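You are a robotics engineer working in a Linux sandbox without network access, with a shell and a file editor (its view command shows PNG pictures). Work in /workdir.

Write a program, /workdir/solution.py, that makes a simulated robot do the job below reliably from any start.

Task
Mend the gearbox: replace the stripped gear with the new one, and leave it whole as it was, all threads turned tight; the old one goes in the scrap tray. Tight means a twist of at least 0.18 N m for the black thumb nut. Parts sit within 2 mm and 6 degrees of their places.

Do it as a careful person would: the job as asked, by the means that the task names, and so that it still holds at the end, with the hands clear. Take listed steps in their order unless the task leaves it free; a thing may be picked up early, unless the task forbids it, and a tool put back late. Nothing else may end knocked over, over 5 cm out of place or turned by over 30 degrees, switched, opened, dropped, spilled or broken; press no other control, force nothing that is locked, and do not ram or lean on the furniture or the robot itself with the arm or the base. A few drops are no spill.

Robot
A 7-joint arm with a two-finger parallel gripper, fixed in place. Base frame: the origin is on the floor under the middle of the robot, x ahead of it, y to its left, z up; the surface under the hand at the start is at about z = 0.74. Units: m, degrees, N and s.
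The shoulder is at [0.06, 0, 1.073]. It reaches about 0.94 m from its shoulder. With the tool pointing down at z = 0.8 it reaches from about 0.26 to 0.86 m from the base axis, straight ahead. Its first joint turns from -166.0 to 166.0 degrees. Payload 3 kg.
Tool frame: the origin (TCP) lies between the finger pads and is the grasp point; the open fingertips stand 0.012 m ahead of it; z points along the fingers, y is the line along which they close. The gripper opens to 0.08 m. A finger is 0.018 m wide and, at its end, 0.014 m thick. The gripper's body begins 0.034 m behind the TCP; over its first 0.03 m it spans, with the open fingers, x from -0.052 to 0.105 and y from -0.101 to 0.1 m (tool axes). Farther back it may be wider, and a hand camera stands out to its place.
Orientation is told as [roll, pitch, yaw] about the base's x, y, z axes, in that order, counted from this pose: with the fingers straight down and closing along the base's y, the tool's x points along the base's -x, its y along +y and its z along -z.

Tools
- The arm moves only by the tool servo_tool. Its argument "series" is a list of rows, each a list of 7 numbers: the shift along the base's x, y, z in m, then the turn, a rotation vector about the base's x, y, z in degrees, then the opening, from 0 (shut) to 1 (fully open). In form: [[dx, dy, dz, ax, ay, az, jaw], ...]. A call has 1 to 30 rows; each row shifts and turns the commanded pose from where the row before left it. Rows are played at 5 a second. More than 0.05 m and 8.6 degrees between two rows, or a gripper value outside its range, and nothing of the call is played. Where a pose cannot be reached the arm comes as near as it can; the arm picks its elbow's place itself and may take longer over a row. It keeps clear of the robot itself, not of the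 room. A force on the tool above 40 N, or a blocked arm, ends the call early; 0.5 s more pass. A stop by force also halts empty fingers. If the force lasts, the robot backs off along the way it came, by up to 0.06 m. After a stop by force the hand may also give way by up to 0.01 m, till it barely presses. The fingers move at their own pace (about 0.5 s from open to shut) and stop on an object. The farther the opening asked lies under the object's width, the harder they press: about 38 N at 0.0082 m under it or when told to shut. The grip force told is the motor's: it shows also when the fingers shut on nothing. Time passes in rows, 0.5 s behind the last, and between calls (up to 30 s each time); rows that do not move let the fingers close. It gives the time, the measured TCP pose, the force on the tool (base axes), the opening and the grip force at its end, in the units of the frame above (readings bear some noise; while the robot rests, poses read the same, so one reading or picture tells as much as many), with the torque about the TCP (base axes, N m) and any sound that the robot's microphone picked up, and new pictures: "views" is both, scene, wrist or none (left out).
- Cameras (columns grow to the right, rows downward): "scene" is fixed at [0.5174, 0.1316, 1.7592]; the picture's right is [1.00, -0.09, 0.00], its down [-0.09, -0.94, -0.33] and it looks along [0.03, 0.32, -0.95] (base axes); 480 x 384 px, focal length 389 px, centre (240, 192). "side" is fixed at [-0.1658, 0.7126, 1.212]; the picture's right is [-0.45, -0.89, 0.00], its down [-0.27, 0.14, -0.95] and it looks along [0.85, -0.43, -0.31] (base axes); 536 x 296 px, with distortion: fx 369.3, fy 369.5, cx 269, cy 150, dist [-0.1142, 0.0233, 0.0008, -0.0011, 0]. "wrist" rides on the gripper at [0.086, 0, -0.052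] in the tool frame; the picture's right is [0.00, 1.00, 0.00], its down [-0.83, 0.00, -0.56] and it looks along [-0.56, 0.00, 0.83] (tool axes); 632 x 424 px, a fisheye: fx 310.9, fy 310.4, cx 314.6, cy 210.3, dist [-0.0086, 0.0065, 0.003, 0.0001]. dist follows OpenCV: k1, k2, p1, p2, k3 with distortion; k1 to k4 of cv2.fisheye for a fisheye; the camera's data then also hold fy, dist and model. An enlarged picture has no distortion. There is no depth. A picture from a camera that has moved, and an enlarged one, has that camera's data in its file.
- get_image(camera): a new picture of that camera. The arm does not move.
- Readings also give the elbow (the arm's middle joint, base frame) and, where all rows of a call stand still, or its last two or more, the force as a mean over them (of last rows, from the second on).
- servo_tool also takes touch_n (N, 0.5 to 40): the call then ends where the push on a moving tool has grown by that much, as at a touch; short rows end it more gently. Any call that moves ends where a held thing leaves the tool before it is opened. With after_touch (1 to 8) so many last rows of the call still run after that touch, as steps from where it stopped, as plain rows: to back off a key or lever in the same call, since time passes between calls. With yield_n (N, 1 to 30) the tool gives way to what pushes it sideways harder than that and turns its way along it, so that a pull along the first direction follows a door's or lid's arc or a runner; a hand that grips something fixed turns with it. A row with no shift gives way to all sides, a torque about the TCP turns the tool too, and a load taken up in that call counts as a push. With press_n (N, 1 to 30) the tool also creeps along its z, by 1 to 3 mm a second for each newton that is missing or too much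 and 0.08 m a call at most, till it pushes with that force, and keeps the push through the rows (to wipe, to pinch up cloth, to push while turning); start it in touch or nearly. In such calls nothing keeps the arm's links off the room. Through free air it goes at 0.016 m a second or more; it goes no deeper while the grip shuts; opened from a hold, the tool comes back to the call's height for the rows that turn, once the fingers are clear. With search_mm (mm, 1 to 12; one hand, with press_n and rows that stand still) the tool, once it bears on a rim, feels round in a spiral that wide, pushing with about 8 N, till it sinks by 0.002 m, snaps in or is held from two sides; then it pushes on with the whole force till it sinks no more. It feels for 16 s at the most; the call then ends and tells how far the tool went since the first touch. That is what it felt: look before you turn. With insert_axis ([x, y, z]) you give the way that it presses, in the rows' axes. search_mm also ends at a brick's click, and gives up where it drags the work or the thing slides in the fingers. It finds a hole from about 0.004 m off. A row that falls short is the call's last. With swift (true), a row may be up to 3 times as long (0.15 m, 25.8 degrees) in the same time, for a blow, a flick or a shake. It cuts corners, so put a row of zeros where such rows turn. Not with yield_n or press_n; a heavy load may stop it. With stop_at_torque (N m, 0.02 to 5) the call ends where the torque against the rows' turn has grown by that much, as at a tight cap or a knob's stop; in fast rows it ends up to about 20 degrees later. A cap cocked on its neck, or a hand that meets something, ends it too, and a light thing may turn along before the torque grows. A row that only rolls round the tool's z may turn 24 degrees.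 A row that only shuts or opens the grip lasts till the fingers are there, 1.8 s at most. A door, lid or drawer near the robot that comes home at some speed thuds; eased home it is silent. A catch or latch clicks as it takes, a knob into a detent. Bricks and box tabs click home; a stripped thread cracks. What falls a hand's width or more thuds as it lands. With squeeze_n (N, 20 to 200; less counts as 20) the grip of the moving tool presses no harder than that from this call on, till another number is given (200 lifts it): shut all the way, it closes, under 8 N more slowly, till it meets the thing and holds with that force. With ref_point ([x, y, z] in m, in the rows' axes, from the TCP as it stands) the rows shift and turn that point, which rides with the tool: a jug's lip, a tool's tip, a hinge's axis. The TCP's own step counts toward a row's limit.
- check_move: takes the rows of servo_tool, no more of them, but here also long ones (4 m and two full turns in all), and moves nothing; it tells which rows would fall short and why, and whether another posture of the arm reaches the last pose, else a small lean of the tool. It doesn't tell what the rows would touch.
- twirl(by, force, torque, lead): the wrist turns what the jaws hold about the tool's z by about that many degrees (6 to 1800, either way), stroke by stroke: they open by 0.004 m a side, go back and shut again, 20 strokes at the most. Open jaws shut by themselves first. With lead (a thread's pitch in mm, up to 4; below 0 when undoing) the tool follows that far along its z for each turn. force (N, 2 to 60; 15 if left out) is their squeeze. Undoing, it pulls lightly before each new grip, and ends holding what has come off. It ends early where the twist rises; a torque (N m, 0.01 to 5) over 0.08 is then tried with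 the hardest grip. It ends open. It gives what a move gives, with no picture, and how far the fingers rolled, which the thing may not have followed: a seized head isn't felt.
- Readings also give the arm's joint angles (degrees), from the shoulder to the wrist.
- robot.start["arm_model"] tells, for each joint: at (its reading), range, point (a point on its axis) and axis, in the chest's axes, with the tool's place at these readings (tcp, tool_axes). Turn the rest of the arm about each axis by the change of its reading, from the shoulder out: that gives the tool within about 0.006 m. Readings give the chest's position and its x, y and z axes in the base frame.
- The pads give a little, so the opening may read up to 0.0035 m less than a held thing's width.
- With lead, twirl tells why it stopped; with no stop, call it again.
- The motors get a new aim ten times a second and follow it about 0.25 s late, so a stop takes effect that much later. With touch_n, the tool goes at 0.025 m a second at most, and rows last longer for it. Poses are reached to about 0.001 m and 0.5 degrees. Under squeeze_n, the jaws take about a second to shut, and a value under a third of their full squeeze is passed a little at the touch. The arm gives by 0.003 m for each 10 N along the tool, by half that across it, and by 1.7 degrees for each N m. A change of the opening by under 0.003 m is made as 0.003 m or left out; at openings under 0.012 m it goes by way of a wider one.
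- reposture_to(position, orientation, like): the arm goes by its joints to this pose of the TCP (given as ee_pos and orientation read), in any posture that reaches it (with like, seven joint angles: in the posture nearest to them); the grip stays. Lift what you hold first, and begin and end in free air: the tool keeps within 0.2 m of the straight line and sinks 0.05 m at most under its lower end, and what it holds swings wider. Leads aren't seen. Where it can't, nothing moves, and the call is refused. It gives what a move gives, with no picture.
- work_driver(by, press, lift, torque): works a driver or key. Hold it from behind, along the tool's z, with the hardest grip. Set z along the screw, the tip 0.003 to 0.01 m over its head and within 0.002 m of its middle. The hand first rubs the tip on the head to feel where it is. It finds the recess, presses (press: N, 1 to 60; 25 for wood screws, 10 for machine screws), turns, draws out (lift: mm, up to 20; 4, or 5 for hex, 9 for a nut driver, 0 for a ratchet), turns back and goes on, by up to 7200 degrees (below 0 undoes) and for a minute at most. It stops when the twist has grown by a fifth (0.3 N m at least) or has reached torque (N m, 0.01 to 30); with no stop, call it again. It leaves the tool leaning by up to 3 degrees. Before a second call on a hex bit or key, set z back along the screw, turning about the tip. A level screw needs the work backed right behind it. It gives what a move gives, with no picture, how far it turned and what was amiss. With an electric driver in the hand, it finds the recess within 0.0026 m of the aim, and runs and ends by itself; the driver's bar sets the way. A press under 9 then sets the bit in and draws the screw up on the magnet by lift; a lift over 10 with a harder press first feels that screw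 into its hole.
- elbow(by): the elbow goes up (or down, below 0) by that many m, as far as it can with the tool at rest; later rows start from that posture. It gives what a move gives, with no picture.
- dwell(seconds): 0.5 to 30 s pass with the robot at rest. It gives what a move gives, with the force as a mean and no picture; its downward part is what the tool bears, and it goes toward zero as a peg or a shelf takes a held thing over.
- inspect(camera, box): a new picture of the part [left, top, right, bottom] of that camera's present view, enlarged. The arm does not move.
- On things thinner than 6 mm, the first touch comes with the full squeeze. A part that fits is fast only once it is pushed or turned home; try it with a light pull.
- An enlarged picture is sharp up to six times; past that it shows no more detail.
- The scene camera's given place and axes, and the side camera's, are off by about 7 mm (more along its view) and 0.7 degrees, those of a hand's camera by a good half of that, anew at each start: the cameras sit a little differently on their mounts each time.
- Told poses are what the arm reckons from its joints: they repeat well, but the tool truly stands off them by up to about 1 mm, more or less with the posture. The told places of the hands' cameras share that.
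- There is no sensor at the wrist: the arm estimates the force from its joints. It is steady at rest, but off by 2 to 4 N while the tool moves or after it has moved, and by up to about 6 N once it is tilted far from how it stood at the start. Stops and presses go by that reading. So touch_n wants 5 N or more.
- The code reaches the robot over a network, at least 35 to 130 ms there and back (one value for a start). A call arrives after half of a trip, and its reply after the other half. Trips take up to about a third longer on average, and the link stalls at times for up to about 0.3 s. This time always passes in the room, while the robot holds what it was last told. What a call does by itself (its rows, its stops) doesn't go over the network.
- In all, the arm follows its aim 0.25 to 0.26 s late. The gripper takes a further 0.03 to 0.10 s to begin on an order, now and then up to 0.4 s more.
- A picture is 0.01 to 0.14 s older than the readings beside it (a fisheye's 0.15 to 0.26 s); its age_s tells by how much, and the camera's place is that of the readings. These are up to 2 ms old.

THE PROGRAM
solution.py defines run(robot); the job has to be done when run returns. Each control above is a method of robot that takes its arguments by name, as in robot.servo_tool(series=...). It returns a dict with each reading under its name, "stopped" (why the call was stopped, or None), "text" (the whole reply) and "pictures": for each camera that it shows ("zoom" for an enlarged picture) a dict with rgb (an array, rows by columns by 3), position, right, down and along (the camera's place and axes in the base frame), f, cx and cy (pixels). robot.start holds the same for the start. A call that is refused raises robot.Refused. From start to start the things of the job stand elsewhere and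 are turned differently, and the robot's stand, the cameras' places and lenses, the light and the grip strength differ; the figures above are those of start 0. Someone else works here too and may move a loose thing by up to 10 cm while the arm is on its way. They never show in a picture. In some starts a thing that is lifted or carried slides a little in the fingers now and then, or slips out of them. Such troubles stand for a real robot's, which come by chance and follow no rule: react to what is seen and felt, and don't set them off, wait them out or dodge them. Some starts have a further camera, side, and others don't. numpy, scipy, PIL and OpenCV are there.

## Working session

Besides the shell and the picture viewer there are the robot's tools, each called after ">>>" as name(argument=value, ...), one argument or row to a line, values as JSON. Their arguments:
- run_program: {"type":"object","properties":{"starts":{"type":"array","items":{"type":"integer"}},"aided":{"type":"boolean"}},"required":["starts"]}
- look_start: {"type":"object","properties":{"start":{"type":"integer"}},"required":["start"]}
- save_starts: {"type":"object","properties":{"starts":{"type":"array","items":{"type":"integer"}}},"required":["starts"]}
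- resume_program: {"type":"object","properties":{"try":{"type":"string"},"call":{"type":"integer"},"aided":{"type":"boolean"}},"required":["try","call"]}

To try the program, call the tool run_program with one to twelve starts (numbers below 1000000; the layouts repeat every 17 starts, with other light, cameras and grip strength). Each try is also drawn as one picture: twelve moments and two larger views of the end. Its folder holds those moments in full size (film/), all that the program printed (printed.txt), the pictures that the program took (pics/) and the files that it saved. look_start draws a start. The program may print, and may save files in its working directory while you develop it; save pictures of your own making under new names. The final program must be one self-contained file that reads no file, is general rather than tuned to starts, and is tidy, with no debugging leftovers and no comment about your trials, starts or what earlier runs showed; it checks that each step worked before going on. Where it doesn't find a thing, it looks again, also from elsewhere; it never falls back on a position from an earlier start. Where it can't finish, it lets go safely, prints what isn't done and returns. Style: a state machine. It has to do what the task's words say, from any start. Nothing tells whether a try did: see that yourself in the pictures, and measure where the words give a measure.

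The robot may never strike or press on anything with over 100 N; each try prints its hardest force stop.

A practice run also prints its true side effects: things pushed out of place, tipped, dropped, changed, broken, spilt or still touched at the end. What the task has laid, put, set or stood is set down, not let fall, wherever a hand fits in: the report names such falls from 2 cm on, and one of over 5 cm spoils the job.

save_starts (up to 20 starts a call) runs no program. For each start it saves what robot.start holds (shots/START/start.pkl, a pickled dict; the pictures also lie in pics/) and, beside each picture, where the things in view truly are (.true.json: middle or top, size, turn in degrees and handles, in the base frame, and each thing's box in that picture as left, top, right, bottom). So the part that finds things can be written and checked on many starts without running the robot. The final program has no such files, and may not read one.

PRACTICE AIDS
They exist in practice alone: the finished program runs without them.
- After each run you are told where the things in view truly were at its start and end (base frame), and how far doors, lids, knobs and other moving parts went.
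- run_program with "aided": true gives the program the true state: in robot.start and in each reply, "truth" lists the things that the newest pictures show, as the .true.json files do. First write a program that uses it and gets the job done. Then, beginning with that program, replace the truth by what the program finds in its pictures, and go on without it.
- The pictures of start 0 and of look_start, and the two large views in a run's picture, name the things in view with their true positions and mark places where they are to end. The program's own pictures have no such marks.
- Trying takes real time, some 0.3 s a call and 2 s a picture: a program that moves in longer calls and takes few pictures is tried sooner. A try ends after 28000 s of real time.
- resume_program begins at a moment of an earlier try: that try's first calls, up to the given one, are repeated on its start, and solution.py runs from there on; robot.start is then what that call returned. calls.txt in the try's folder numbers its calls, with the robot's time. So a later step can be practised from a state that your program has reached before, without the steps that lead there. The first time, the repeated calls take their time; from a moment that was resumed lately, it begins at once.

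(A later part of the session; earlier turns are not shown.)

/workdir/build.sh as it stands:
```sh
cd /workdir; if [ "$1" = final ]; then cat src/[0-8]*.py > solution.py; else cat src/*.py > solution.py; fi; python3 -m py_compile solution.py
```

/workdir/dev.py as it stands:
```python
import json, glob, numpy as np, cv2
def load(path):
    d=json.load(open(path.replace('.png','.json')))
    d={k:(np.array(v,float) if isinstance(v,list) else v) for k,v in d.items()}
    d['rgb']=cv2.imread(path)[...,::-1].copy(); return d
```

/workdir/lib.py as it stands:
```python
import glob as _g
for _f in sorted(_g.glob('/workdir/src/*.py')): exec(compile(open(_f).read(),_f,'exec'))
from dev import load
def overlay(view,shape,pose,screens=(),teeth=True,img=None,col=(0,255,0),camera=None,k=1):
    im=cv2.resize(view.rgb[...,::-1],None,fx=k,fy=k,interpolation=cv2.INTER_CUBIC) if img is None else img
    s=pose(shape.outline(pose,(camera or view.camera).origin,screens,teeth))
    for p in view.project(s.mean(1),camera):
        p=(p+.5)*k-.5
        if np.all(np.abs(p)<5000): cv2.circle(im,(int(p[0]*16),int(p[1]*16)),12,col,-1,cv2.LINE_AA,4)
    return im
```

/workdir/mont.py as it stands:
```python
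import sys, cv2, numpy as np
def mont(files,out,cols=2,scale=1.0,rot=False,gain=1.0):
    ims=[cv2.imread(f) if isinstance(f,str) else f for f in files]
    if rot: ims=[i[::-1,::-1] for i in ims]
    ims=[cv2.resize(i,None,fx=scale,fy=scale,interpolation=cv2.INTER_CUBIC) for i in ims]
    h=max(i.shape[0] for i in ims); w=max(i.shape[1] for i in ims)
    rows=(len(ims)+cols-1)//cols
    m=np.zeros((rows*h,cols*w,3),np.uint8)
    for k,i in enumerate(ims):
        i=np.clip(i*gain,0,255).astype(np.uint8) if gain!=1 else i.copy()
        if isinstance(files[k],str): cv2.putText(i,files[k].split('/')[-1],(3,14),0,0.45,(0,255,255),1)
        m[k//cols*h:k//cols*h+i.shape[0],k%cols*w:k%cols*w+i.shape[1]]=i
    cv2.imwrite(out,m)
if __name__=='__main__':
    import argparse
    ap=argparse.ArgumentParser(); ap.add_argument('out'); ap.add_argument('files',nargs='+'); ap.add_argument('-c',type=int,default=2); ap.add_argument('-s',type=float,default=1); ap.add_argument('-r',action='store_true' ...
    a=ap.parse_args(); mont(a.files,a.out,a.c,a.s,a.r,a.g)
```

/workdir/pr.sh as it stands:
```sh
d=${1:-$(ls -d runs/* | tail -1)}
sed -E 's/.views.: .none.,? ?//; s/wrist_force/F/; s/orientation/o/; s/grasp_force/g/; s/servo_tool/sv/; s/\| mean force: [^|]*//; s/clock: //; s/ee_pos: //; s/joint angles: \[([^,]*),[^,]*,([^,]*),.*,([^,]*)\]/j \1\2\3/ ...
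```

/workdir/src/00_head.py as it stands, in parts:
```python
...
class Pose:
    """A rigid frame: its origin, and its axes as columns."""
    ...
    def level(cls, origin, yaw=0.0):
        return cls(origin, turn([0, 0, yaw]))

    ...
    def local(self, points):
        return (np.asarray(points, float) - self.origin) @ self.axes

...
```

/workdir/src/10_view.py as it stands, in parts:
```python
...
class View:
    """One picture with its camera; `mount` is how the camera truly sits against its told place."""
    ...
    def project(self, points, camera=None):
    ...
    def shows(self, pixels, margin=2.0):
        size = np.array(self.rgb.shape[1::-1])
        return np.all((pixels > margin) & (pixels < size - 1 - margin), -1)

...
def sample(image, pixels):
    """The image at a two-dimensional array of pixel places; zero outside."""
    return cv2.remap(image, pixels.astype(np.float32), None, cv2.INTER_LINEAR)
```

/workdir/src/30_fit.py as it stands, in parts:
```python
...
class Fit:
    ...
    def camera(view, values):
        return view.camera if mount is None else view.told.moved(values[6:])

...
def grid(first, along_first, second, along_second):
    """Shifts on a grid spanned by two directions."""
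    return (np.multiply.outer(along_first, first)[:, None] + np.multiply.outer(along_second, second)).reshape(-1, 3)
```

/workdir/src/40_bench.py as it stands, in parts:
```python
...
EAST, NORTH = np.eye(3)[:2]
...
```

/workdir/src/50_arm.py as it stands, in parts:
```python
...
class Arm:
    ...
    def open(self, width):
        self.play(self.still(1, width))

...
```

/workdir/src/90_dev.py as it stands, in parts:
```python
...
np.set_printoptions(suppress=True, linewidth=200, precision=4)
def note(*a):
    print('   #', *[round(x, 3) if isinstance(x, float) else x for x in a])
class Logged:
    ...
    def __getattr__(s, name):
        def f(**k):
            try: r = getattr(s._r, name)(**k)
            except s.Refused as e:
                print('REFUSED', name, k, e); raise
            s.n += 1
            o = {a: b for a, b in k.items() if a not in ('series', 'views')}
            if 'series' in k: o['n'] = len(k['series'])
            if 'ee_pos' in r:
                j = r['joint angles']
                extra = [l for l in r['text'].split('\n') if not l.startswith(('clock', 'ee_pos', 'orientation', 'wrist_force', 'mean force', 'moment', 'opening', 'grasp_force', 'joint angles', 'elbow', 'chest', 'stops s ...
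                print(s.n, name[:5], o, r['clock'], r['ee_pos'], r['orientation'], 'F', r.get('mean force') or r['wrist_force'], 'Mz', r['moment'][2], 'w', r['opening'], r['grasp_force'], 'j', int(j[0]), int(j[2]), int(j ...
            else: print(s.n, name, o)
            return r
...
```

>>> run_program(
  starts=[0,3,8],
  aided=true,
)

```text
start 0: the program ran to its end; ended at 39 s after 22 calls; force stops 0; side effects: none; picture: runs/012_start0/film.png
truly, at the start (base frame, m): new gear middle [0.765, 0.503, 0.75], turned -29.0 degrees; double gear middle [0.635, 0.483, 0.774], turned -45.0 degrees; input pinion middle [0.611, 0.507, 0.774], turned -45.0 degrees; gearbox top plate middle [0.638, 0.479, 0.794], turned -45.0 degrees; black thumb nut middle [0.59, 0.527, 0.805], turned -45.0 degrees; black thumb nut middle [0.686, 0.431, 0.805], turned -45.0 degrees; stripped gear middle [0.659, 0.458, 0.77], turned -45.0 degrees; scrap tray top [0.818, 0.398, 0.744], turned -45.0 degrees
truly, at the end (base frame, m): new gear middle [0.765, 0.503, 0.75], turned -29.0 degrees; double gear middle [0.635, 0.483, 0.774], turned -45.0 degrees; input pinion middle [0.611, 0.507, 0.774], turned -45.0 degrees; gearbox top plate middle [0.638, 0.479, 0.794], turned -45.0 degrees; black thumb nut middle [0.59, 0.527, 0.805], turned -45.0 degrees; black thumb nut middle [0.686, 0.431, 0.805], turned -45.0 degrees; stripped gear middle [0.659, 0.458, 0.77], turned -45.0 degrees; scrap tray top [0.818, 0.398, 0.744], turned -45.0 degrees; scrap tray middle [0.818, 0.398, 0.751], turned -45.0 degrees; long side board middle [0.345, 0.624, 0.761], turned -45.0 degrees
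15.4 [0.5829, 0.5242, 0.8702] [0.1, 0.3, 59.5] F [-0.84, -0.13, 1.26] Mz 0.17 w 0.08 0.1 j 42 3 -13 e1.22 joints allow a turn about the tool's z of: [150.0, -210.0]
9 inspect {'camera': 'wrist', 'box': [33, 16, 405, 388]}
   # view [0.6328 0.4736 0.7953] -44.725 1.052 0.827
10 servo {'n': 21} 21.1 [0.6304, 0.476, 0.8707] [0.1, 0.1, -150.5] F [-0.08, -0.19, 0.64] Mz 0.04 w 0.08 0.1 j 20 27 -157 e1.21 joints allow a turn about the tool's z of: [300.0, -60.0]
11 inspect {'camera': 'wrist', 'box': [125, 32, 499, 406]}
   # view [0.645  0.481  0.7949] -44.705 0.721 0.847
12 servo {'n': 12} 25.0 [0.6791, 0.4283, 0.8704] [0.0, -0.2, 135.4] F [-0.52, 0.41, 1.71] Mz 0.41 w 0.08 0.0 j 24 15 -94 e1.21 joints allow a turn about the tool's z of: [230.0, -120.0]
13 inspect {'camera': 'wrist', 'box': [152, 104, 472, 424]}
   # view [0.6415 0.4726 0.7943] -44.63 0.24 0.866
14 servo {'n': 5} 27.4 [0.6312, 0.4763, 0.8703] [0.0, -0.2, 135.4] F [-0.66, 0.04, 1.54] Mz 0.27 w 0.08 0.0 j 28 15 -88 e1.22 joints allow a turn about the tool's z of: [230.0, -130.0]
15 inspect {'camera': 'wrist', 'box': [126, 35, 500, 409]}
   # view [0.6418 0.4726 0.7951] -44.641 0.409 0.915
   # calib [0.6381 0.4789 0.7939] -44.759 [-0.0022  0.0048  0.0047 -0.1798  0.127   0.1905] 0.818
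16 servo {'n': 3} 29.8 [0.6466, 0.4698, 0.829] [-0.1, -0.1, 135.4] F [-0.8, -1.0, 1.8] Mz 0.18 w 0.0 28.9 j 28 15 -89 e1.19 joints allow a turn about the tool's z of: [230.0, -130.0]
17 servo {'touch_n': 6.0, 'n': 8} 32.0 [0.6471, 0.4701, 0.8097] [-0.1, -0.1, 135.4] F [0.5, 0.2, 1.9] Mz 0.26 w 0.0 30.1 j 28 14 -89 e1.18 joints allow a turn about the tool's z of: [230.0, -130.0] | stopped in row 8: the force on the tool changed by as much as was asked; the commanded pose now lies on the row's line, as far along as the
   # calib [0.6381 0.4789 0.7897] -44.753 [-0.0022  0.0025  0.0082 -0.179   0.1303  0.1868] 0.824
18 servo {'n': 2} 33.5 [0.6467, 0.4701, 0.8493] [-0.1, -0.1, 135.4] F [0.5, -0.5, 0.1] Mz 0.18 w 0.0 29.3 j 27 15 -89 e1.20 joints allow a turn about the tool's z of: [230.0, -130.0]
19 servo {'n': 14} 36.9 [0.6591, 0.4577, 1.0198] [0.0, 0.0, 45.3] F [-0.49, 0.13, 1.78] Mz 0.11 w 0.08 0.0 j 36 2 -7 e1.25 joints allow a turn about the tool's z of: [130.0, -210.0]
20 get_image {'camera': 'wrist'}
21 servo {'n': 7} 39.0 [0.5182, 0.3157, 1.0193] [0.0, 0.0, 45.3] F [-0.49, -0.39, 1.02] Mz 0.07 w 0.08 0.1 j 32 2 -10 e1.38 joints allow a turn about the tool's z of: [130.0, -200.0]
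22 get_image {'camera': 'wrist'}

start 3: the program ran to its end; ended at 39 s after 22 calls; force stops 0; side effects: none; picture: runs/012_start3/film.png
truly, at the start (base frame, m): new gear middle [0.247, 0.642, 0.75], turned -57.0 degrees; double gear middle [0.008, 0.69, 0.774], turned 0.0 degrees; input pinion middle [-0.026, 0.69, 0.774], turned 0.0 degrees; gearbox top plate middle [0.013, 0.69, 0.794], turned 0.0 degrees; black thumb nut middle [-0.055, 0.69, 0.805], turned 0.0 degrees; black thumb nut middle [0.081, 0.69, 0.805], turned 0.0 degrees; stripped gear middle [0.043, 0.69, 0.77], turned 0.0 degrees; scrap tray top [0.198, 0.76, 0.744], turned 0.0 degrees; long side board middle [-0.297, 0.585, 0.761], turned 0.0 degrees; long side board middle [-0.297, 0.629, 0.761], turned 0.0 degrees; mudguard middle [-0.302, 0.685, 0.756], turned 0.0 degrees; mudguard middle [-0.302, 0.743, 0.756], turned 0.0 degrees
truly, at the end (base frame, m): new gear middle [0.247, 0.642, 0.75], turned -57.0 degrees; double gear middle [0.008, 0.69, 0.774], turned 0.0 degrees; input pinion middle [-0.026, 0.69, 0.774], turned 0.0 degrees; gearbox top plate middle [0.013, 0.69, 0.794], turned 0.0 degrees; black thumb nut middle [-0.055, 0.69, 0.805], turned 0.0 degrees; black thumb nut middle [0.081, 0.69, 0.805], turned 0.0 degrees; stripped gear middle [0.043, 0.69, 0.77], turned 0.0 degrees; scrap tray top [0.198, 0.76, 0.744], turned 0.0 degrees; scrap tray middle [0.198, 0.76, 0.751], turned 0.0 degrees; long side board middle [-0.297, 0.585, 0.761], turned 0.0 degrees
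68, 0.6911, 0.8601] [-0.4, -0.3, 114.2] F [-0.92, 0.58, -0.69] Mz -0.02 w 0.08 0.0 j 93 7 -10 e1.26 joints allow a turn about the tool's z of: [140.0, -220.0]
9 inspect {'camera': 'wrist', 'box': [31, 0, 415, 384]}
   # view [0.01   0.6909 0.7853] 0.262 0.893 0.872
10 servo {'n': 21} 21.5 [0.0105, 0.6912, 0.8601] [0.0, -0.1, -96.2] F [-0.1, -0.27, -1.27] Mz 0.11 w 0.08 0.0 j 66 33 -153 e1.25 joints allow a turn about the tool's z of: [300.0, -60.0]
11 inspect {'camera': 'wrist', 'box': [127, 34, 503, 410]}
   # view [0.0146 0.6864 0.7858] 0.256 0.388 0.872
12 servo {'n': 13} 25.6 [0.0784, 0.6921, 0.8606] [-0.1, -0.4, -179.7] F [1.53, 0.37, -0.81] Mz 0.13 w 0.08 0.1 j 73 18 -83 e1.26 joints allow a turn about the tool's z of: [230.0, -140.0]
13 inspect {'camera': 'wrist', 'box': [155, 104, 475, 424]}
   # view [0.0101 0.6864 0.7855] 0.441 0.169 0.896
14 servo {'n': 5} 27.9 [0.0105, 0.6917, 0.8603] [-0.1, -0.4, -179.7] F [-1.68, 0.45, -1.15] Mz 0.05 w 0.08 0.0 j 77 19 -76 e1.26 joints allow a turn about the tool's z of: [220.0, -150.0]
15 inspect {'camera': 'wrist', 'box': [127, 33, 503, 409]}
   # view [0.0102 0.6869 0.7857] 0.345 0.426 0.929
   # calib [0.0129 0.6889 0.7885] -0.062 [-0.001  -0.0007 -0.0038 -0.0525 -0.3677  0.2692] 0.847
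16 servo {'n': 3} 30.2 [0.0253, 0.689, 0.8233] [-0.1, -0.3, -179.7] F [-1.0, 0.2, -0.3] Mz 0.08 w 0.0 31.5 j 77 18 -77 e1.24 joints allow a turn about the tool's z of: [230.0, -150.0]
17 servo {'touch_n': 6.0, 'n': 8} 31.9 [0.0243, 0.6889, 0.8099] [-0.1, -0.3, -179.7] F [-1.4, 0.1, 0.3] Mz 0.07 w 0.0 32.4 j 77 18 -77 e1.24 joints allow a turn about the tool's z of: [230.0, -150.0] | stopped in row 6: the force on the tool changed by as much as was asked; the commanded pose now lies on the row's line, as far along as the
   # calib [0.0129 0.6889 0.7899] -0.06 [-0.001   0.0001 -0.005  -0.0537 -0.3708  0.2668] 0.847
18 servo {'n': 2} 33.2 [0.0247, 0.6887, 0.8496] [-0.1, -0.4, -179.7] F [-0.8, 0.6, -0.7] Mz 0.14 w 0.0 31.7 j 76 19 -77 e1.26 joints allow a turn about the tool's z of: [220.0, -150.0]
19 servo {'n': 14} 36.6 [0.0428, 0.6893, 1.0203] [0.0, -0.1, 89.9] F [-0.67, -0.65, -0.35] Mz 0.19 w 0.0796 0.0 j 84 8 4 e1.31 joints allow a turn about the tool's z of: [120.0, -230.0]
20 get_image {'camera': 'wrist'}
21 servo {'n': 7} 38.7 [0.0435, 0.4885, 1.0197] [-0.1, 0.1, 89.9] F [-0.75, -0.3, 0.85] Mz 0.09 w 0.0796 0.0 j 80 11 0 e1.40 joints allow a turn about the tool's z of: [120.0, -210.0]
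22 get_image {'camera': 'wrist'}

start 8: the program ran to its end; ended at 36 s after 22 calls; force stops 0; side effects: none; picture: runs/012_start8/film.png
truly, at the start (base frame, m): new gear middle [0.651, 0.14, 0.75], turned -170.0 degrees; double gear middle [0.64, -0.007, 0.774], turned -90.0 degrees; input pinion middle [0.64, 0.027, 0.774], turned -90.0 degrees; gearbox top plate middle [0.64, -0.012, 0.794], turned -90.0 degrees; black thumb nut middle [0.64, 0.056, 0.805], turned -90.0 degrees; black thumb nut middle [0.64, -0.08, 0.805], turned -90.0 degrees; stripped gear middle [0.64, -0.042, 0.77], turned -90.0 degrees; scrap tray top [0.625, -0.22, 0.744], turned 33.0 degrees; long side board middle [0.535, 0.298, 0.761], turned -90.0 degrees
truly, at the end (base frame, m): new gear middle [0.651, 0.14, 0.75], turned -170.0 degrees; double gear middle [0.64, -0.007, 0.774], turned -90.0 degrees; input pinion middle [0.64, 0.027, 0.774], turned -90.0 degrees; gearbox top plate middle [0.64, -0.012, 0.794], turned -90.0 degrees; black thumb nut middle [0.64, 0.056, 0.805], turned -90.0 degrees; black thumb nut middle [0.64, -0.08, 0.805], turned -90.0 degrees; stripped gear middle [0.64, -0.042, 0.77], turned -90.0 degrees; scrap tray top [0.625, -0.22, 0.744], turned 33.0 degrees; scrap tray middle [0.625, -0.22, 0.751], turned 33.0 degrees; long side board middle [0.535, 0.298, 0.761], turned -90.0 degrees
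-0.2, 17.1] F [1.57, 3.24, 0.89] Mz -0.13 w 0.0799 0.0 j 28 -23 -21 e1.33 joints allow a turn about the tool's z of: [170.0, -230.0]
9 inspect {'camera': 'wrist', 'box': [29, 10, 405, 386]}
   # view [ 0.6334 -0.0169  0.7933] -89.907 0.775 0.842
10 servo {'n': 21} 19.3 [0.6318, -0.0121, 0.8678] [-0.1, -0.2, 166.9] F [1.8, 3.1, 0.55] Mz -0.09 w 0.0799 0.0 j -2 1 -167 e1.34 joints allow a turn about the tool's z of: [320.0, -80.0]
11 inspect {'camera': 'wrist', 'box': [127, 34, 501, 408]}
   # view [ 0.6481 -0.012   0.7932] -89.922 0.642 0.855
12 servo {'n': 12} 23.0 [0.6319, -0.0807, 0.868] [-0.1, -0.3, 89.8] F [-0.15, 1.78, 1.14] Mz -0.01 w 0.0799 0.1 j 5 -13 -104 e1.33 joints allow a turn about the tool's z of: [250.0, -150.0]
13 inspect {'camera': 'wrist', 'box': [153, 104, 473, 424]}
   # view [ 0.642  -0.0201  0.793 ] -89.855 0.174 0.893
14 servo {'n': 5} 25.2 [0.6317, -0.0123, 0.8681] [-0.1, -0.3, 89.8] F [-0.44, 1.08, 2.36] Mz 0.02 w 0.0799 0.1 j 9 -11 -96 e1.34 joints allow a turn about the tool's z of: [250.0, -150.0]
15 inspect {'camera': 'wrist', 'box': [125, 33, 499, 407]}
   # view [ 0.6424 -0.0204  0.7935] -89.814 0.161 0.873
   # calib [ 0.64   -0.0127  0.7933] -90.063 [ 0.0028  0.0061  0.0042 -0.0913 -0.1859  0.1175] 0.841
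16 servo {'n': 3} 27.5 [0.64, -0.0239, 0.828] [-0.2, -0.3, 89.9] F [0.8, 2.2, 0.1] Mz -0.14 w 0.0 32.4 j 9 -11 -99 e1.32 joints allow a turn about the tool's z of: [250.0, -150.0]
17 servo {'touch_n': 6.0, 'n': 8} 29.4 [0.6394, -0.0241, 0.8103] [-0.2, -0.3, 89.9] F [0.2, 3.0, 1.5] Mz 0.09 w 0.0 32.9 j 8 -10 -100 e1.31 joints allow a turn about the tool's z of: [250.0, -150.0] | stopped in row 7: the force on the tool changed by as much as was asked; the commanded pose now lies on the row's line, as far along as the
   # calib [ 0.64   -0.0127  0.7903] -90.066 [ 0.0028  0.0043  0.0067 -0.0892 -0.1919  0.1188] 0.841
18 servo {'n': 2} 30.7 [0.639, -0.0236, 0.8504] [-0.2, -0.3, 89.9] F [0.7, 2.4, 1.6] Mz -0.04 w 0.0 32.4 j 9 -11 -98 e1.33 joints allow a turn about the tool's z of: [250.0, -150.0]
19 servo {'n': 14} 34.1 [0.6401, -0.0427, 1.02] [-0.1, 0.2, -0.2] F [0.26, 2.56, 0.79] Mz -0.16 w 0.0799 0.1 j 21 -26 -7 e1.37 joints allow a turn about the tool's z of: [130.0, -200.0]
20 get_image {'camera': 'wrist'}
21 servo {'n': 7} 36.1 [0.4403, -0.0424, 1.0198] [0.0, 0.2, -0.1] F [-0.24, 2.59, 0.79] Mz -0.06 w 0.0799 0.0 j 19 -25 5 e1.39 joints allow a turn about the tool's z of: [170.0, -250.0]
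22 get_image {'camera': 'wrist'}
```

```bash
cd /workdir && python3 - <<'E'
p='src/90_dev.py'; s=open(p).read()
s=s.replace("def note(*a):\n    print(","_log = open('log.txt', 'w', buffering=1)\ndef lp(*a): print(*a, file=_log)\ndef note(*a):\n    lp(").replace("print('REFUSED'","lp('REFUSED'").replace("print(s.n, name","lp(s.n, name").replace("'stops so far'))","'stops so far', 'joints allow'))")
s=s.replace("' | '.join(extra)[:200]","' | '.join(extra).replace('the force on the tool changed by as much as was asked; the commanded pose now lies on the row', 'TOUCH@').split('@')[0][:200]")
open(p,'w').write(s)
E
sh build.sh; python3 mont.py tmp/m.png runs/012_start{0,3,8}/pics/02[02]_wrist.png -c 2 -r
```

```text
[ WARN:0@0.015] global loadsave.cpp:275 findDecoder imread_('runs/012_start0/pics/02[02]_wrist.png'): can't open/read file: check file path/integrity
[ WARN:0@0.016] global loadsave.cpp:275 findDecoder imread_('runs/012_start3/pics/02[02]_wrist.png'): can't open/read file: check file path/integrity
[ WARN:0@0.016] global loadsave.cpp:275 findDecoder imread_('runs/012_start8/pics/02[02]_wrist.png'): can't open/read file: check file path/integrity
Traceback (most recent call last):
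  File "/workdir/mont.py", line 17, in <module>
    a=ap.parse_args(); mont(a.files,a.out,a.c,a.s,a.r,a.g)
                       ~~~~^^^^^^^^^^^^^^^^^^^^^^^^^^^^^^^
  File "/workdir/mont.py", line 4, in mont
    if rot: ims=[i[::-1,::-1] for i in ims]
                 ~^^^^^^^^^^^
TypeError: 'NoneType' object is not subscriptable
```

>>> run_program(
  starts=[1,6,9,11,12,13,14,5,10],
)

```text
start 1: the program ran to its end; ended at 36 s after 22 calls; force stops 0; side effects: none; picture: runs/013_start1/film.png
truly, at the start (base frame, m): new gear middle [0.556, 0.389, 0.75], turned -100.0 degrees; double gear middle [0.67, 0.447, 0.774], turned -45.0 degrees; input pinion middle [0.646, 0.471, 0.774], turned -45.0 degrees; gearbox top plate middle [0.674, 0.444, 0.794], turned -45.0 degrees; black thumb nut middle [0.625, 0.492, 0.805], turned -45.0 degrees; black thumb nut middle [0.722, 0.396, 0.805], turned -45.0 degrees; stripped gear middle [0.695, 0.422, 0.77], turned -45.0 degrees; scrap tray top [0.854, 0.362, 0.744], turned -45.0 degrees; long side board middle [0.38, 0.589, 0.761], turned -45.0 degrees; long side board middle [0.411, 0.62, 0.761], turned -45.0 degrees
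truly, at the end (base frame, m): new gear middle [0.556, 0.389, 0.75], turned -100.0 degrees; double gear middle [0.67, 0.447, 0.774], turned -45.0 degrees; input pinion middle [0.646, 0.471, 0.774], turned -45.0 degrees; gearbox top plate middle [0.674, 0.444, 0.794], turned -45.0 degrees; black thumb nut middle [0.625, 0.492, 0.805], turned -45.0 degrees; black thumb nut middle [0.722, 0.396, 0.805], turned -45.0 degrees; stripped gear middle [0.695, 0.422, 0.77], turned -45.0 degrees; scrap tray top [0.854, 0.362, 0.744], turned -45.0 degrees; scrap tray middle [0.854, 0.362, 0.751], turned -45.0 degrees; long side board middle [0.38, 0.589, 0.761], turned -45.0 degrees

start 6: the program ran to its end; ended at 37 s after 22 calls; force stops 0; side effects: none; picture: runs/013_start6/film.png
truly, at the start (base frame, m): new gear middle [0.215, 0.542, 0.75], turned -11.0 degrees; double gear middle [0.358, 0.64, 0.774], turned 0.0 degrees; input pinion middle [0.324, 0.64, 0.774], turned 0.0 degrees; gearbox top plate middle [0.363, 0.64, 0.794], turned 0.0 degrees; black thumb nut middle [0.295, 0.64, 0.805], turned 0.0 degrees; black thumb nut middle [0.431, 0.64, 0.805], turned 0.0 degrees; stripped gear middle [0.393, 0.64, 0.77], turned 0.0 degrees; scrap tray top [0.435, 0.511, 0.744], turned 83.0 degrees; long side board middle [0.053, 0.535, 0.761], turned 0.0 degrees; long side board middle [0.053, 0.579, 0.761], turned 0.0 degrees; mudguard middle [0.048, 0.635, 0.756], turned 0.0 degrees; mudguard middle [0.048, 0.693, 0.756], turned 0.0 degrees; short end board middle [0.038, 0.747, 0.756], turned 90.0 degrees; canopy hoop middle [0.135, 0.795, 0.763], turned 0.0 degrees; canopy hoop middle [0.179, 0.795, 0.763], turned 0.0 degrees; short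 end board middle [0.038, 0.792, 0.756], turned 90.0 degrees
truly, at the end (base frame, m): new gear middle [0.215, 0.542, 0.75], turned -11.0 degrees; double gear middle [0.358, 0.64, 0.774], turned 0.0 degrees; input pinion middle [0.324, 0.64, 0.774], turned 0.0 degrees; gearbox top plate middle [0.363, 0.64, 0.794], turned 0.0 degrees; black thumb nut middle [0.295, 0.64, 0.805], turned 0.0 degrees; black thumb nut middle [0.431, 0.64, 0.805], turned 0.0 degrees; stripped gear middle [0.393, 0.64, 0.77], turned 0.0 degrees; scrap tray top [0.435, 0.511, 0.744], turned 83.0 degrees; scrap tray middle [0.435, 0.511, 0.751], turned 83.0 degrees; long side board middle [0.053, 0.535, 0.761], turned 0.0 degrees

start 9: the program ran to its end; ended at 37 s after 22 calls; force stops 0; side effects: none; picture: runs/013_start9/film.png
truly, at the start (base frame, m): new gear middle [0.821, 0.047, 0.75], turned 105.0 degrees; double gear middle [0.74, -0.057, 0.774], turned -90.0 degrees; input pinion middle [0.74, -0.023, 0.774], turned -90.0 degrees; gearbox top plate middle [0.74, -0.062, 0.794], turned -90.0 degrees; black thumb nut middle [0.74, 0.006, 0.805], turned -90.0 degrees; black thumb nut middle [0.74, -0.13, 0.805], turned -90.0 degrees; stripped gear middle [0.74, -0.092, 0.77], turned -90.0 degrees; scrap tray top [0.607, -0.223, 0.744], turned 67.0 degrees
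truly, at the end (base frame, m): new gear middle [0.821, 0.047, 0.75], turned 105.0 degrees; double gear middle [0.74, -0.057, 0.774], turned -90.0 degrees; input pinion middle [0.74, -0.023, 0.774], turned -90.0 degrees; gearbox top plate middle [0.74, -0.062, 0.794], turned -90.0 degrees; black thumb nut middle [0.74, 0.006, 0.805], turned -90.0 degrees; black thumb nut middle [0.74, -0.13, 0.805], turned -90.0 degrees; stripped gear middle [0.74, -0.092, 0.77], turned -90.0 degrees; scrap tray top [0.607, -0.223, 0.744], turned 67.0 degrees; scrap tray middle [0.607, -0.223, 0.751], turned 67.0 degrees; long side board middle [0.635, 0.248, 0.761], turned -90.0 degrees

start 11: the program crashed; ended at 2 s after 3 calls; force stops 0; side effects: none; picture: runs/013_start11/film.png
truly, at the start (base frame, m): new gear middle [0.142, 0.844, 0.75], turned -159.0 degrees; double gear middle [0.058, 0.74, 0.774], turned 0.0 degrees; input pinion middle [0.024, 0.74, 0.774], turned 0.0 degrees; gearbox top plate middle [0.063, 0.74, 0.794], turned 0.0 degrees; black thumb nut middle [-0.005, 0.74, 0.805], turned 0.0 degrees; black thumb nut middle [0.131, 0.74, 0.805], turned 0.0 degrees; stripped gear middle [0.092, 0.74, 0.77], turned 0.0 degrees; scrap tray top [0.247, 0.81, 0.744], turned 0.0 degrees; long side board middle [-0.248, 0.635, 0.761], turned 0.0 degrees; long side board middle [-0.248, 0.679, 0.761], turned 0.0 degrees
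truly, at the end (base frame, m): new gear middle [0.142, 0.844, 0.75], turned -159.0 degrees; double gear middle [0.058, 0.74, 0.774], turned 0.0 degrees; input pinion middle [0.024, 0.74, 0.774], turned 0.0 degrees; gearbox top plate middle [0.063, 0.74, 0.794], turned 0.0 degrees; black thumb nut middle [-0.005, 0.74, 0.805], turned 0.0 degrees; black thumb nut middle [0.131, 0.74, 0.805], turned 0.0 degrees; stripped gear middle [0.092, 0.74, 0.77], turned 0.0 degrees; scrap tray top [0.247, 0.81, 0.744], turned 0.0 degrees; long side board middle [-0.248, 0.635, 0.761], turned 0.0 degrees; long side board middle [-0.248, 0.679, 0.761], turned 0.0 degrees
Traceback (most recent call last):
  File "solution.py", line 681, in run
    _run(Logged(robot))
    ~~~~^^^^^^^^^^^^^^^
  File "solution.py", line 652, in run
    state = state()
  File "solution.py", line 603, in measure_gearbox
    arm.take_posture(self.box.origin - 0.22 * heading(azimuth) + 0.22 * UP)
    ~~~~~~~~~~~~~~~~^^^^^^^^^^^^^^^^^^^^^^^^^^^^^^^^^^^^^^^^^^^^^^^^^^^^^^^
  File "solution.py", line 547, in take_posture
    self.call("reposture_to", position=[float(v) for v in position],
    ~~~~~~~~~^^^^^^^^^^^^^^^^^^^^^^^^^^^^^^^^^^^^^^^^^^^^^^^^^^^^^^^
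  File "solution.py", line 471, in call
    self.reading = getattr(self.robot, name)(**arguments)
                   ~~~~~~~~~~~~~~~~~~~~~~~~~^^^^^^^^^^^^^
  File "solution.py", line 666, in f
    try: r = getattr(s._r, name)(**k)
             ~~~~~~~~~~~~~~~~~~~^^^^^
Refused: it found no way there; nothing moved

start 12: the program ran to its end; ended at 38 s after 22 calls; force stops 0; side effects: none; picture: runs/013_start12/film.png
truly, at the start (base frame, m): new gear middle [0.267, 0.771, 0.75], turned -60.0 degrees; double gear middle [0.058, 0.69, 0.774], turned 0.0 degrees; input pinion middle [0.024, 0.69, 0.774], turned 0.0 degrees; gearbox top plate middle [0.063, 0.69, 0.794], turned 0.0 degrees; black thumb nut middle [-0.005, 0.69, 0.805], turned 0.0 degrees; black thumb nut middle [0.131, 0.69, 0.805], turned 0.0 degrees; stripped gear middle [0.093, 0.69, 0.77], turned 0.0 degrees; scrap tray top [0.249, 0.545, 0.744], turned -33.0 degrees; scrap tray middle [0.249, 0.545, 0.751], turned -33.0 degrees; long side board middle [-0.247, 0.585, 0.761], turned 0.0 degrees; long side board middle [-0.247, 0.629, 0.761], turned 0.0 degrees
truly, at the end (base frame, m): new gear middle [0.267, 0.771, 0.75], turned -60.0 degrees; double gear middle [0.058, 0.69, 0.774], turned 0.0 degrees; input pinion middle [0.024, 0.69, 0.774], turned 0.0 degrees; gearbox top plate middle [0.063, 0.69, 0.794], turned 0.0 degrees; black thumb nut middle [-0.005, 0.69, 0.805], turned 0.0 degrees; black thumb nut middle [0.131, 0.69, 0.805], turned 0.0 degrees; stripped gear middle [0.093, 0.69, 0.77], turned 0.0 degrees; scrap tray top [0.249, 0.545, 0.744], turned -33.0 degrees; scrap tray middle [0.249, 0.545, 0.751], turned -33.0 degrees; long side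 board middle [-0.247, 0.585, 0.761], turned 0.0 degrees

start 13: the program ran to its end; ended at 36 s after 22 calls; force stops 0; side effects: none; picture: runs/013_start13/film.png
truly, at the start (base frame, m): new gear middle [0.804, -0.117, 0.75], turned -91.0 degrees; double gear middle [0.69, -0.208, 0.774], turned -90.0 degrees; input pinion middle [0.69, -0.174, 0.774], turned -90.0 degrees; gearbox top plate middle [0.69, -0.213, 0.794], turned -90.0 degrees; black thumb nut middle [0.69, -0.145, 0.805], turned -90.0 degrees; black thumb nut middle [0.69, -0.281, 0.805], turned -90.0 degrees; stripped gear middle [0.69, -0.242, 0.77], turned -90.0 degrees; scrap tray top [0.76, -0.397, 0.744], turned -90.0 degrees; long side board middle [0.585, 0.098, 0.761], turned -90.0 degrees; long side board middle [0.629, 0.098, 0.761], turned -90.0 degrees; mudguard middle [0.685, 0.103, 0.756], turned -90.0 degrees; mudguard middle [0.743, 0.103, 0.756], turned -90.0 degrees
truly, at the end (base frame, m): new gear middle [0.804, -0.117, 0.75], turned -91.0 degrees; double gear middle [0.69, -0.208, 0.774], turned -90.0 degrees; input pinion middle [0.69, -0.174, 0.774], turned -90.0 degrees; gearbox top plate middle [0.69, -0.213, 0.794], turned -90.0 degrees; black thumb nut middle [0.69, -0.145, 0.805], turned -90.0 degrees; black thumb nut middle [0.69, -0.281, 0.805], turned -90.0 degrees; stripped gear middle [0.69, -0.242, 0.77], turned -90.0 degrees; scrap tray top [0.76, -0.397, 0.744], turned -90.0 degrees; scrap tray middle [0.76, -0.397, 0.751], turned -90.0 degrees; long side board middle [0.585, 0.098, 0.761], turned -90.0 degrees

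start 14: the program ran to its end; ended at 39 s after 22 calls; force stops 0; side effects: none; picture: runs/013_start14/film.png
truly, at the start (base frame, m): new gear middle [0.366, 0.707, 0.75], turned -23.0 degrees; double gear middle [0.208, 0.74, 0.774], turned 0.0 degrees; input pinion middle [0.174, 0.74, 0.774], turned 0.0 degrees; gearbox top plate middle [0.213, 0.74, 0.794], turned 0.0 degrees; black thumb nut middle [0.145, 0.74, 0.805], turned 0.0 degrees; black thumb nut middle [0.281, 0.74, 0.805], turned 0.0 degrees; stripped gear middle [0.242, 0.74, 0.77], turned 0.0 degrees; scrap tray top [0.397, 0.81, 0.744], turned 0.0 degrees; long side board middle [-0.098, 0.635, 0.761], turned 0.0 degrees; long side board middle [-0.098, 0.679, 0.761], turned 0.0 degrees; mudguard middle [-0.103, 0.735, 0.756], turned 0.0 degrees; mudguard middle [-0.103, 0.793, 0.756], turned 0.0 degrees
truly, at the end (base frame, m): new gear middle [0.366, 0.707, 0.75], turned -23.0 degrees; double gear middle [0.208, 0.74, 0.774], turned 0.0 degrees; input pinion middle [0.174, 0.74, 0.774], turned 0.0 degrees; gearbox top plate middle [0.213, 0.74, 0.794], turned 0.0 degrees; black thumb nut middle [0.145, 0.74, 0.805], turned 0.0 degrees; black thumb nut middle [0.281, 0.74, 0.805], turned 0.0 degrees; stripped gear middle [0.242, 0.74, 0.77], turned 0.0 degrees; scrap tray top [0.397, 0.81, 0.744], turned 0.0 degrees; scrap tray middle [0.397, 0.81, 0.751], turned 0.0 degrees; long side board middle [-0.098, 0.635, 0.761], turned 0.0 degrees

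start 5: the program ran to its end; ended at 37 s after 22 calls; force stops 0; side effects: none; picture: runs/013_start5/film.png
truly, at the start (base frame, m): new gear middle [0.475, 0.542, 0.75], turned -13.0 degrees; double gear middle [0.599, 0.447, 0.774], turned -45.0 degrees; input pinion middle [0.575, 0.471, 0.774], turned -45.0 degrees; gearbox top plate middle [0.603, 0.444, 0.794], turned -45.0 degrees; black thumb nut middle [0.555, 0.492, 0.805], turned -45.0 degrees; black thumb nut middle [0.651, 0.396, 0.805], turned -45.0 degrees; stripped gear middle [0.624, 0.422, 0.77], turned -45.0 degrees; scrap tray top [0.769, 0.27, 0.744], turned -9.0 degrees; long side board middle [0.309, 0.589, 0.761], turned -45.0 degrees; long side board middle [0.34, 0.62, 0.761], turned -45.0 degrees; mudguard middle [0.377, 0.663, 0.756], turned -45.0 degrees
truly, at the end (base frame, m): new gear middle [0.475, 0.542, 0.75], turned -13.0 degrees; double gear middle [0.599, 0.447, 0.774], turned -45.0 degrees; input pinion middle [0.575, 0.471, 0.774], turned -45.0 degrees; gearbox top plate middle [0.603, 0.444, 0.794], turned -45.0 degrees; black thumb nut middle [0.555, 0.492, 0.805], turned -45.0 degrees; black thumb nut middle [0.651, 0.396, 0.805], turned -45.0 degrees; stripped gear middle [0.624, 0.422, 0.77], turned -45.0 degrees; scrap tray top [0.769, 0.27, 0.744], turned -9.0 degrees; scrap tray middle [0.769, 0.27, 0.751], turned -9.0 degrees; long side board middle [0.309, 0.589, 0.761], turned -45.0 degrees

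start 10: the program ran to its end; ended at 37 s after 22 calls; force stops 0; side effects: none; picture: runs/013_start10/film.png
truly, at the start (base frame, m): new gear middle [0.15, 0.579, 0.75], turned 99.0 degrees; double gear middle [0.058, 0.74, 0.774], turned 0.0 degrees; input pinion middle [0.024, 0.74, 0.774], turned 0.0 degrees; gearbox top plate middle [0.063, 0.74, 0.794], turned 0.0 degrees; black thumb nut middle [-0.005, 0.74, 0.805], turned 0.0 degrees; black thumb nut middle [0.131, 0.74, 0.805], turned 0.0 degrees; stripped gear middle [0.092, 0.74, 0.77], turned 0.0 degrees; scrap tray top [0.233, 0.754, 0.744], turned -9.0 degrees
truly, at the end (base frame, m): new gear middle [0.15, 0.579, 0.75], turned 99.0 degrees; double gear middle [0.058, 0.74, 0.774], turned 0.0 degrees; input pinion middle [0.024, 0.74, 0.774], turned 0.0 degrees; gearbox top plate middle [0.063, 0.74, 0.794], turned 0.0 degrees; black thumb nut middle [-0.005, 0.74, 0.805], turned 0.0 degrees; black thumb nut middle [0.131, 0.74, 0.805], turned 0.0 degrees; stripped gear middle [0.092, 0.74, 0.77], turned 0.0 degrees; scrap tray top [0.233, 0.754, 0.744], turned -9.0 degrees; scrap tray middle [0.233, 0.754, 0.751], turned -9.0 degrees; long side board middle [-0.248, 0.635, 0.761], turned 0.0 degrees
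```

View /workdir/tmp/m.png

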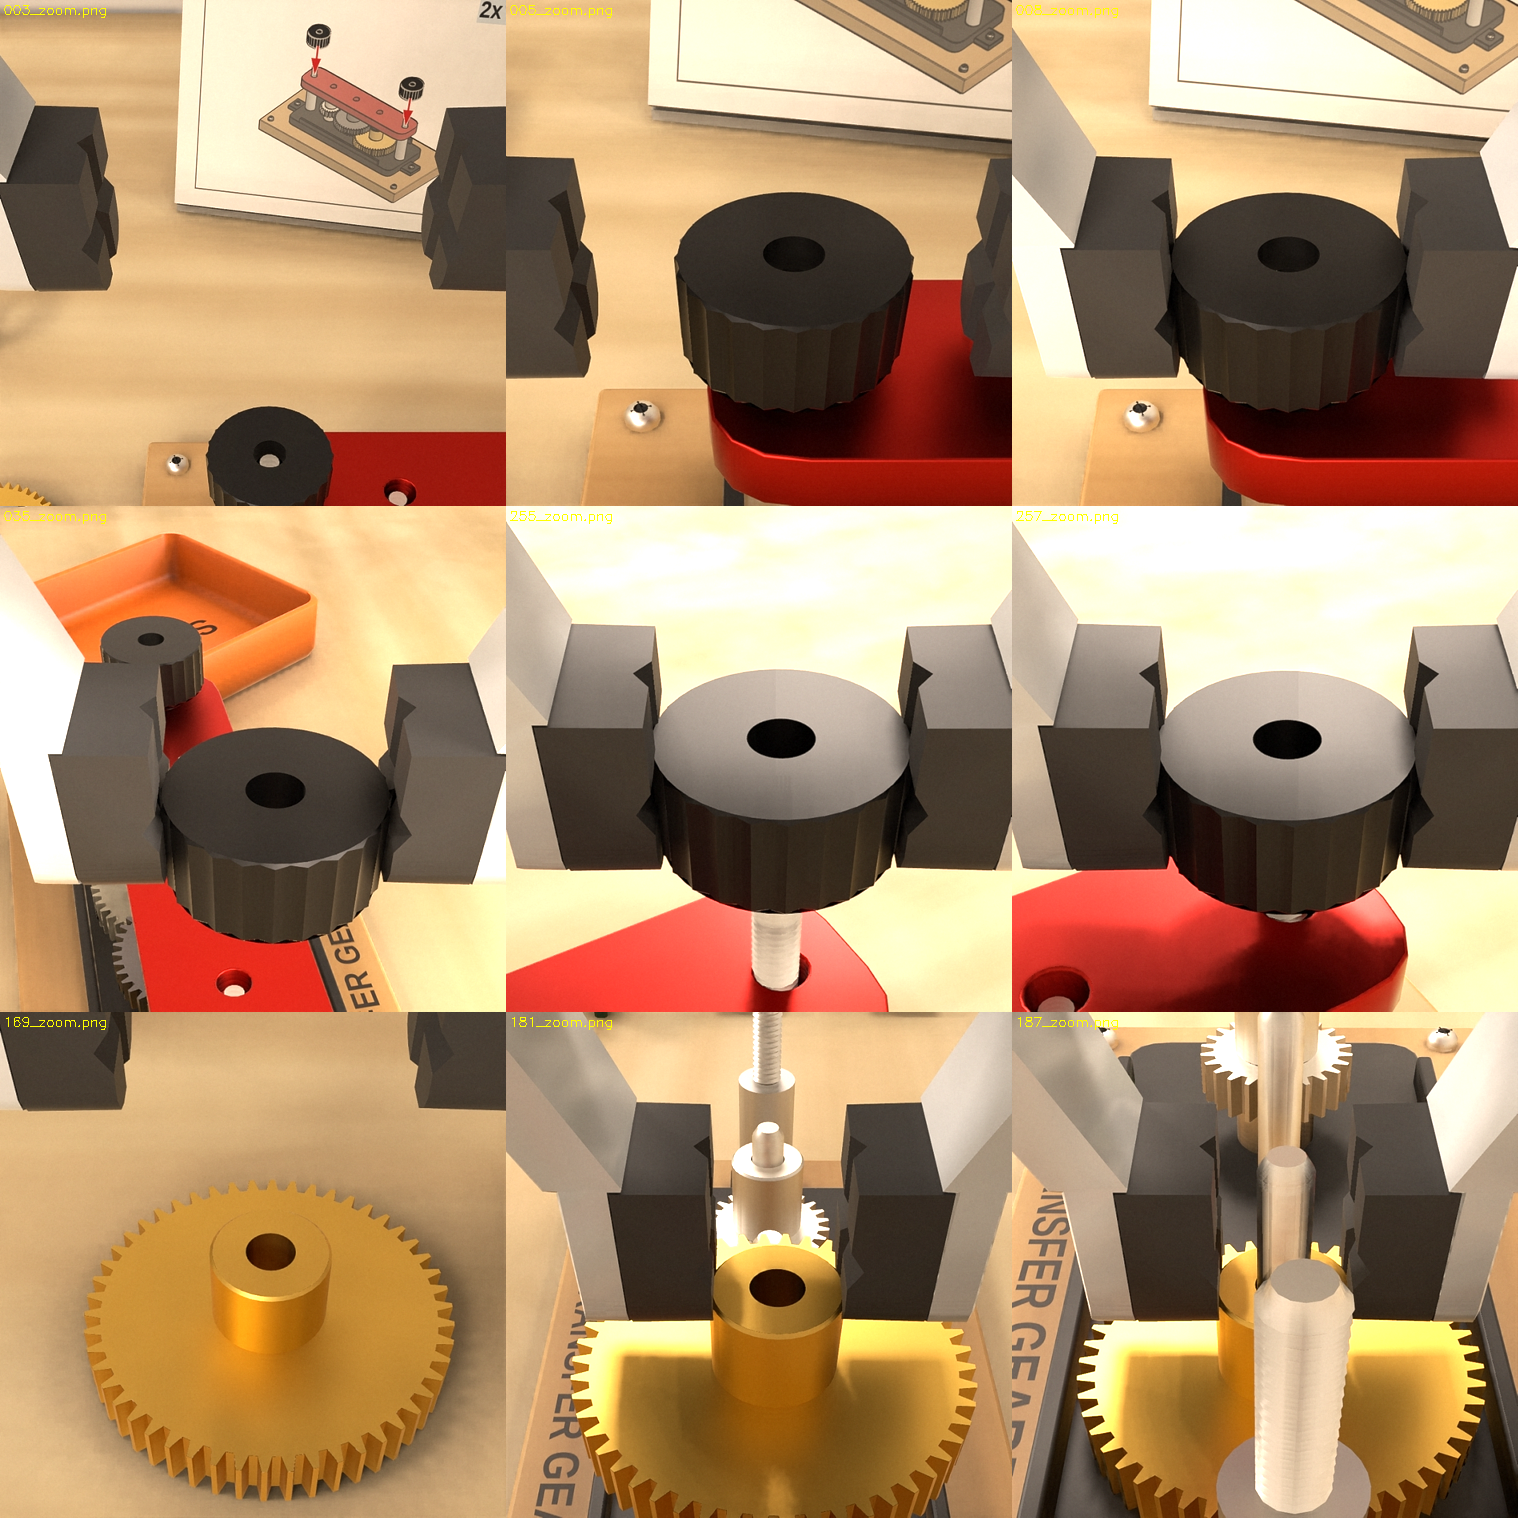

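```bash
cd /workdir; ls runs/013_start1 runs/013_start1/pics; grep -h 'calib\|coarse' runs/013*/log.txt | awk 'NR%1==0' | cut -c1-120 | grep -v '0.79[1-9]\|0.78[0-8]' ; cat runs/013_start11/log.txt; grep -h ' repos' runs/013*/log.txt | sed 's/{.*}//'; sed -n 1,8p runs/013_start14/log.txt | cut -c1-250
```

```text
runs/013_start1:
calls.txt
film
film.png
log.txt
pics
printed.txt
solution.py

runs/013_start1/pics:
000_scene.json
000_scene.png
000_side.json
000_side.png
000_wrist.json
000_wrist.png
001_zoom.json
001_zoom.png
006_zoom.json
006_zoom.png
008_zoom.json
008_zoom.png
011_zoom.json
011_zoom.png
014_zoom.json
014_zoom.png
016_zoom.json
016_zoom.png
019_zoom.json
019_zoom.png
025_wrist.json
025_wrist.png
028_wrist.json
028_wrist.png
   # calib [0.674  0.4432 0.7893] -44.941 [ 0.0016 -0.0014 -0.0027  0.4457 -0.2576  0.2943] 0.776
   # calib [0.674  0.4432 0.7898] -44.939 [ 0.0016 -0.0011 -0.0031  0.445  -0.2569  0.2937] 0.776
   # calib [0.0618 0.7397 0.7892] 0.215 [-0.     -0.0029 -0.002  -0.2023 -0.0735  0.0293] 0.828
   # calib [0.0618 0.7397 0.7903] 0.215 [-0.     -0.0023 -0.0029 -0.2012 -0.0738  0.0299] 0.829
   # calib [0.064  0.6896 0.7902] 0.001 [ 0.0013 -0.0031  0.0057 -0.3406 -0.4488  0.0789] 0.768
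   # coarse [ 0.68   -0.1982  0.7893] -89.674 0.803
   # calib [0.2124 0.7394 0.7901] 0.249 [-0.0013  0.004   0.0041 -0.1754  0.0287  0.119 ] 0.775
   # calib [0.3633 0.6402 0.7907] -0.021 [ 0.0022  0.0026  0.0037 -0.1599 -0.208   0.1201] 0.774
1 inspect {'camera': 'scene', 'box': [138, 178, 264, 304]}
   # coarse [0.0637 0.741  0.787 ] 0.586 0.679
2 servo {'n': 1} 1.7 [-0.186, 0.366, 1.0519] [-0.1, 0.0, -0.1] F [0.0, 0.02, -0.02] Mz 0.0 w 0.08 0.0 j 54 62 94 e1.34 
REFUSED reposture_to {'position': [0.06261235992642707, 0.5209562004326411, 1.01], 'orientation': [0.0, 0.0, 139.7236878947815], 'like': [89.72368789478149, 0.0, 0.0, 120.0, 0.0, 60.0, -50.0]} it found no way there; nothing moved
3 repos  4.7 [0.5078, 0.3314, 1.0097] [-0.1, 0.0, 86.6] F [-0.4, 1.5, 3.5] Mz -0.01 w 0.0801 0.0 j 40 -4 -50 e1.38 
3 repos  4.5 [0.0631, 0.5189, 1.01] [-0.3, 0.1, 139.9] F [0.4, 0.3, 1.0] Mz 0.03 w 0.0799 0.0 j 76 13 -50 e1.39 
REFUSED reposture_to  it found no way there; nothing moved
3 repos  5.4 [0.0617, 0.4655, 1.0099] [0.0, -0.3, 139.7] F [-0.4, 0.9, -0.8] Mz -0.05 w 0.08 0.0 j 88 1 -50 e1.40 
3 repos  4.0 [0.4708, -0.1317, 1.0102] [0.0, 0.1, 32.4] F [-0.1, -0.6, 1.7] Mz -0.01 w 0.0799 0.0 j -16 -1 -49 e1.40 
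3 repos  6.0 [0.1673, 0.5389, 1.0098] [0.1, -0.2, 128.6] F [-1.4, 1.9, -0.1] Mz 0.06 w 0.0801 0.0 j 74 3 -49 e1.38 
3 repos  4.6 [0.425, 0.3073, 1.0096] [0.2, 0.1, 90.3] F [-0.3, -0.2, 0.1] Mz -0.05 w 0.08 0.0 j 44 -4 -49 e1.40 
3 repos  5.5 [0.2665, 0.4447, 1.0099] [0.0, -0.1, 115.1] F [3.4, 0.4, -0.4] Mz 0.23 w 0.0801 0.0 j 70 -5 -49 e1.39 
3 repos  4.0 [0.5154, -0.0348, 1.0103] [-0.1, 0.0, 45.7] F [0.2, 1.8, 0.2] Mz 0.14 w 0.0799 0.1 j -3 0 -49 e1.40 
1 inspect {'camera': 'scene', 'box': [131, 150, 257, 276]}
   # coarse [0.2103 0.7548 0.7829] -0.381 0.795
2 servo {'n': 1} 1.6 [-0.1147, 0.4614, 1.0527] [0.0, 0.0, 0.0] F [0.01, -0.01, -0.01] Mz 0.01 w 0.0801 0.0 j 63 45 103 e1.39 
3 repos {'position': [0.1673918244390835, 0.5390145626447075, 1.01], 'orientation': [0.0, 0.0, 128.7545728866636], 'like': [78.7545728866636, 0.0, 0.0, 120.0, 0.0, 60.0, -50.0]} 6.0 [0.1673, 0.5389, 1.0098] [0.1, -0.2, 128.6] F [-1.4, 1.9, -0.1] Mz 0
4 servo {'n': 10} 8.6 [0.2043, 0.7255, 0.9506] [-0.3, 0.4, 69.1] F [-0.89, 0.17, -0.28] Mz 0.0 w 0.0801 0.0 j 81 -3 8 e1.25 
5 inspect {'camera': 'wrist', 'box': [168, 28, 474, 334]}
   # first [0.2091 0.7341 0.7904] 0.262 0.819
6 servo {'n': 9} 11.9 [0.2092, 0.7343, 0.8652] [-0.2, 0.1, 19.0] F [-0.21, 0.83, 0.61] Mz 0.13 w 0.0801 0.0 j 85 -10 55 e1.21 
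```

```bash
cd /workdir && cat > tmp/t7.py <<'E'
import sys,re,glob,pickle; sys.path.insert(0,'/workdir')
from lib import *
from mont import mont
D=[]
for d in sorted(glob.glob('runs/01[23]_*')):
    try: txt=open(d+'/log.txt').read()
    except: txt=open(d+'/printed.txt').read()
    c=re.findall(r'calib \[(.*?)\] (\S+) \[(.*?)\]',txt)
    if not c: continue
    c=c[-1]; box=Pose.level(np.array(c[0].split(),float),float(c[1])); m=np.array(c[2].split(),float)
    vs=[View(load(f),m) for f in sorted(glob.glob(d+'/pics/*_wrist.png'))[1:]]
    D.append((d,box,vs))
if __name__=='__main__':
  ims=[]
  for d,box,vs in D:
    us,ws=np.arange(-.42,.46,.002),np.arange(.3,-.38,-.002)
    P=box(grid(NORTH,ws,EAST,us)-[0,0,.05]).reshape(len(ws),len(us),3)
    out=np.zeros(P.shape,np.uint8); best=np.full(P.shape[:2],9.)
    for v in vs:
        px=v.project(P); L=v.camera.local(P)
        ok=v.shows(px)&(np.degrees(np.arctan2(L[...,1],L[...,2]))<12)
        dist=np.linalg.norm(L,axis=-1); use=ok&(dist<best)
        out[use]=sample(v.rgb,px)[use]; best[use]=dist[use]
    ims.append(out[...,::-1].copy()); cv2.putText(ims[-1],d[9:],(3,14),0,.5,(0,255,255))
  mont(ims,'tmp/m.png',4,1)
E
python3 tmp/t7.py
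```

```text
(no output)
```

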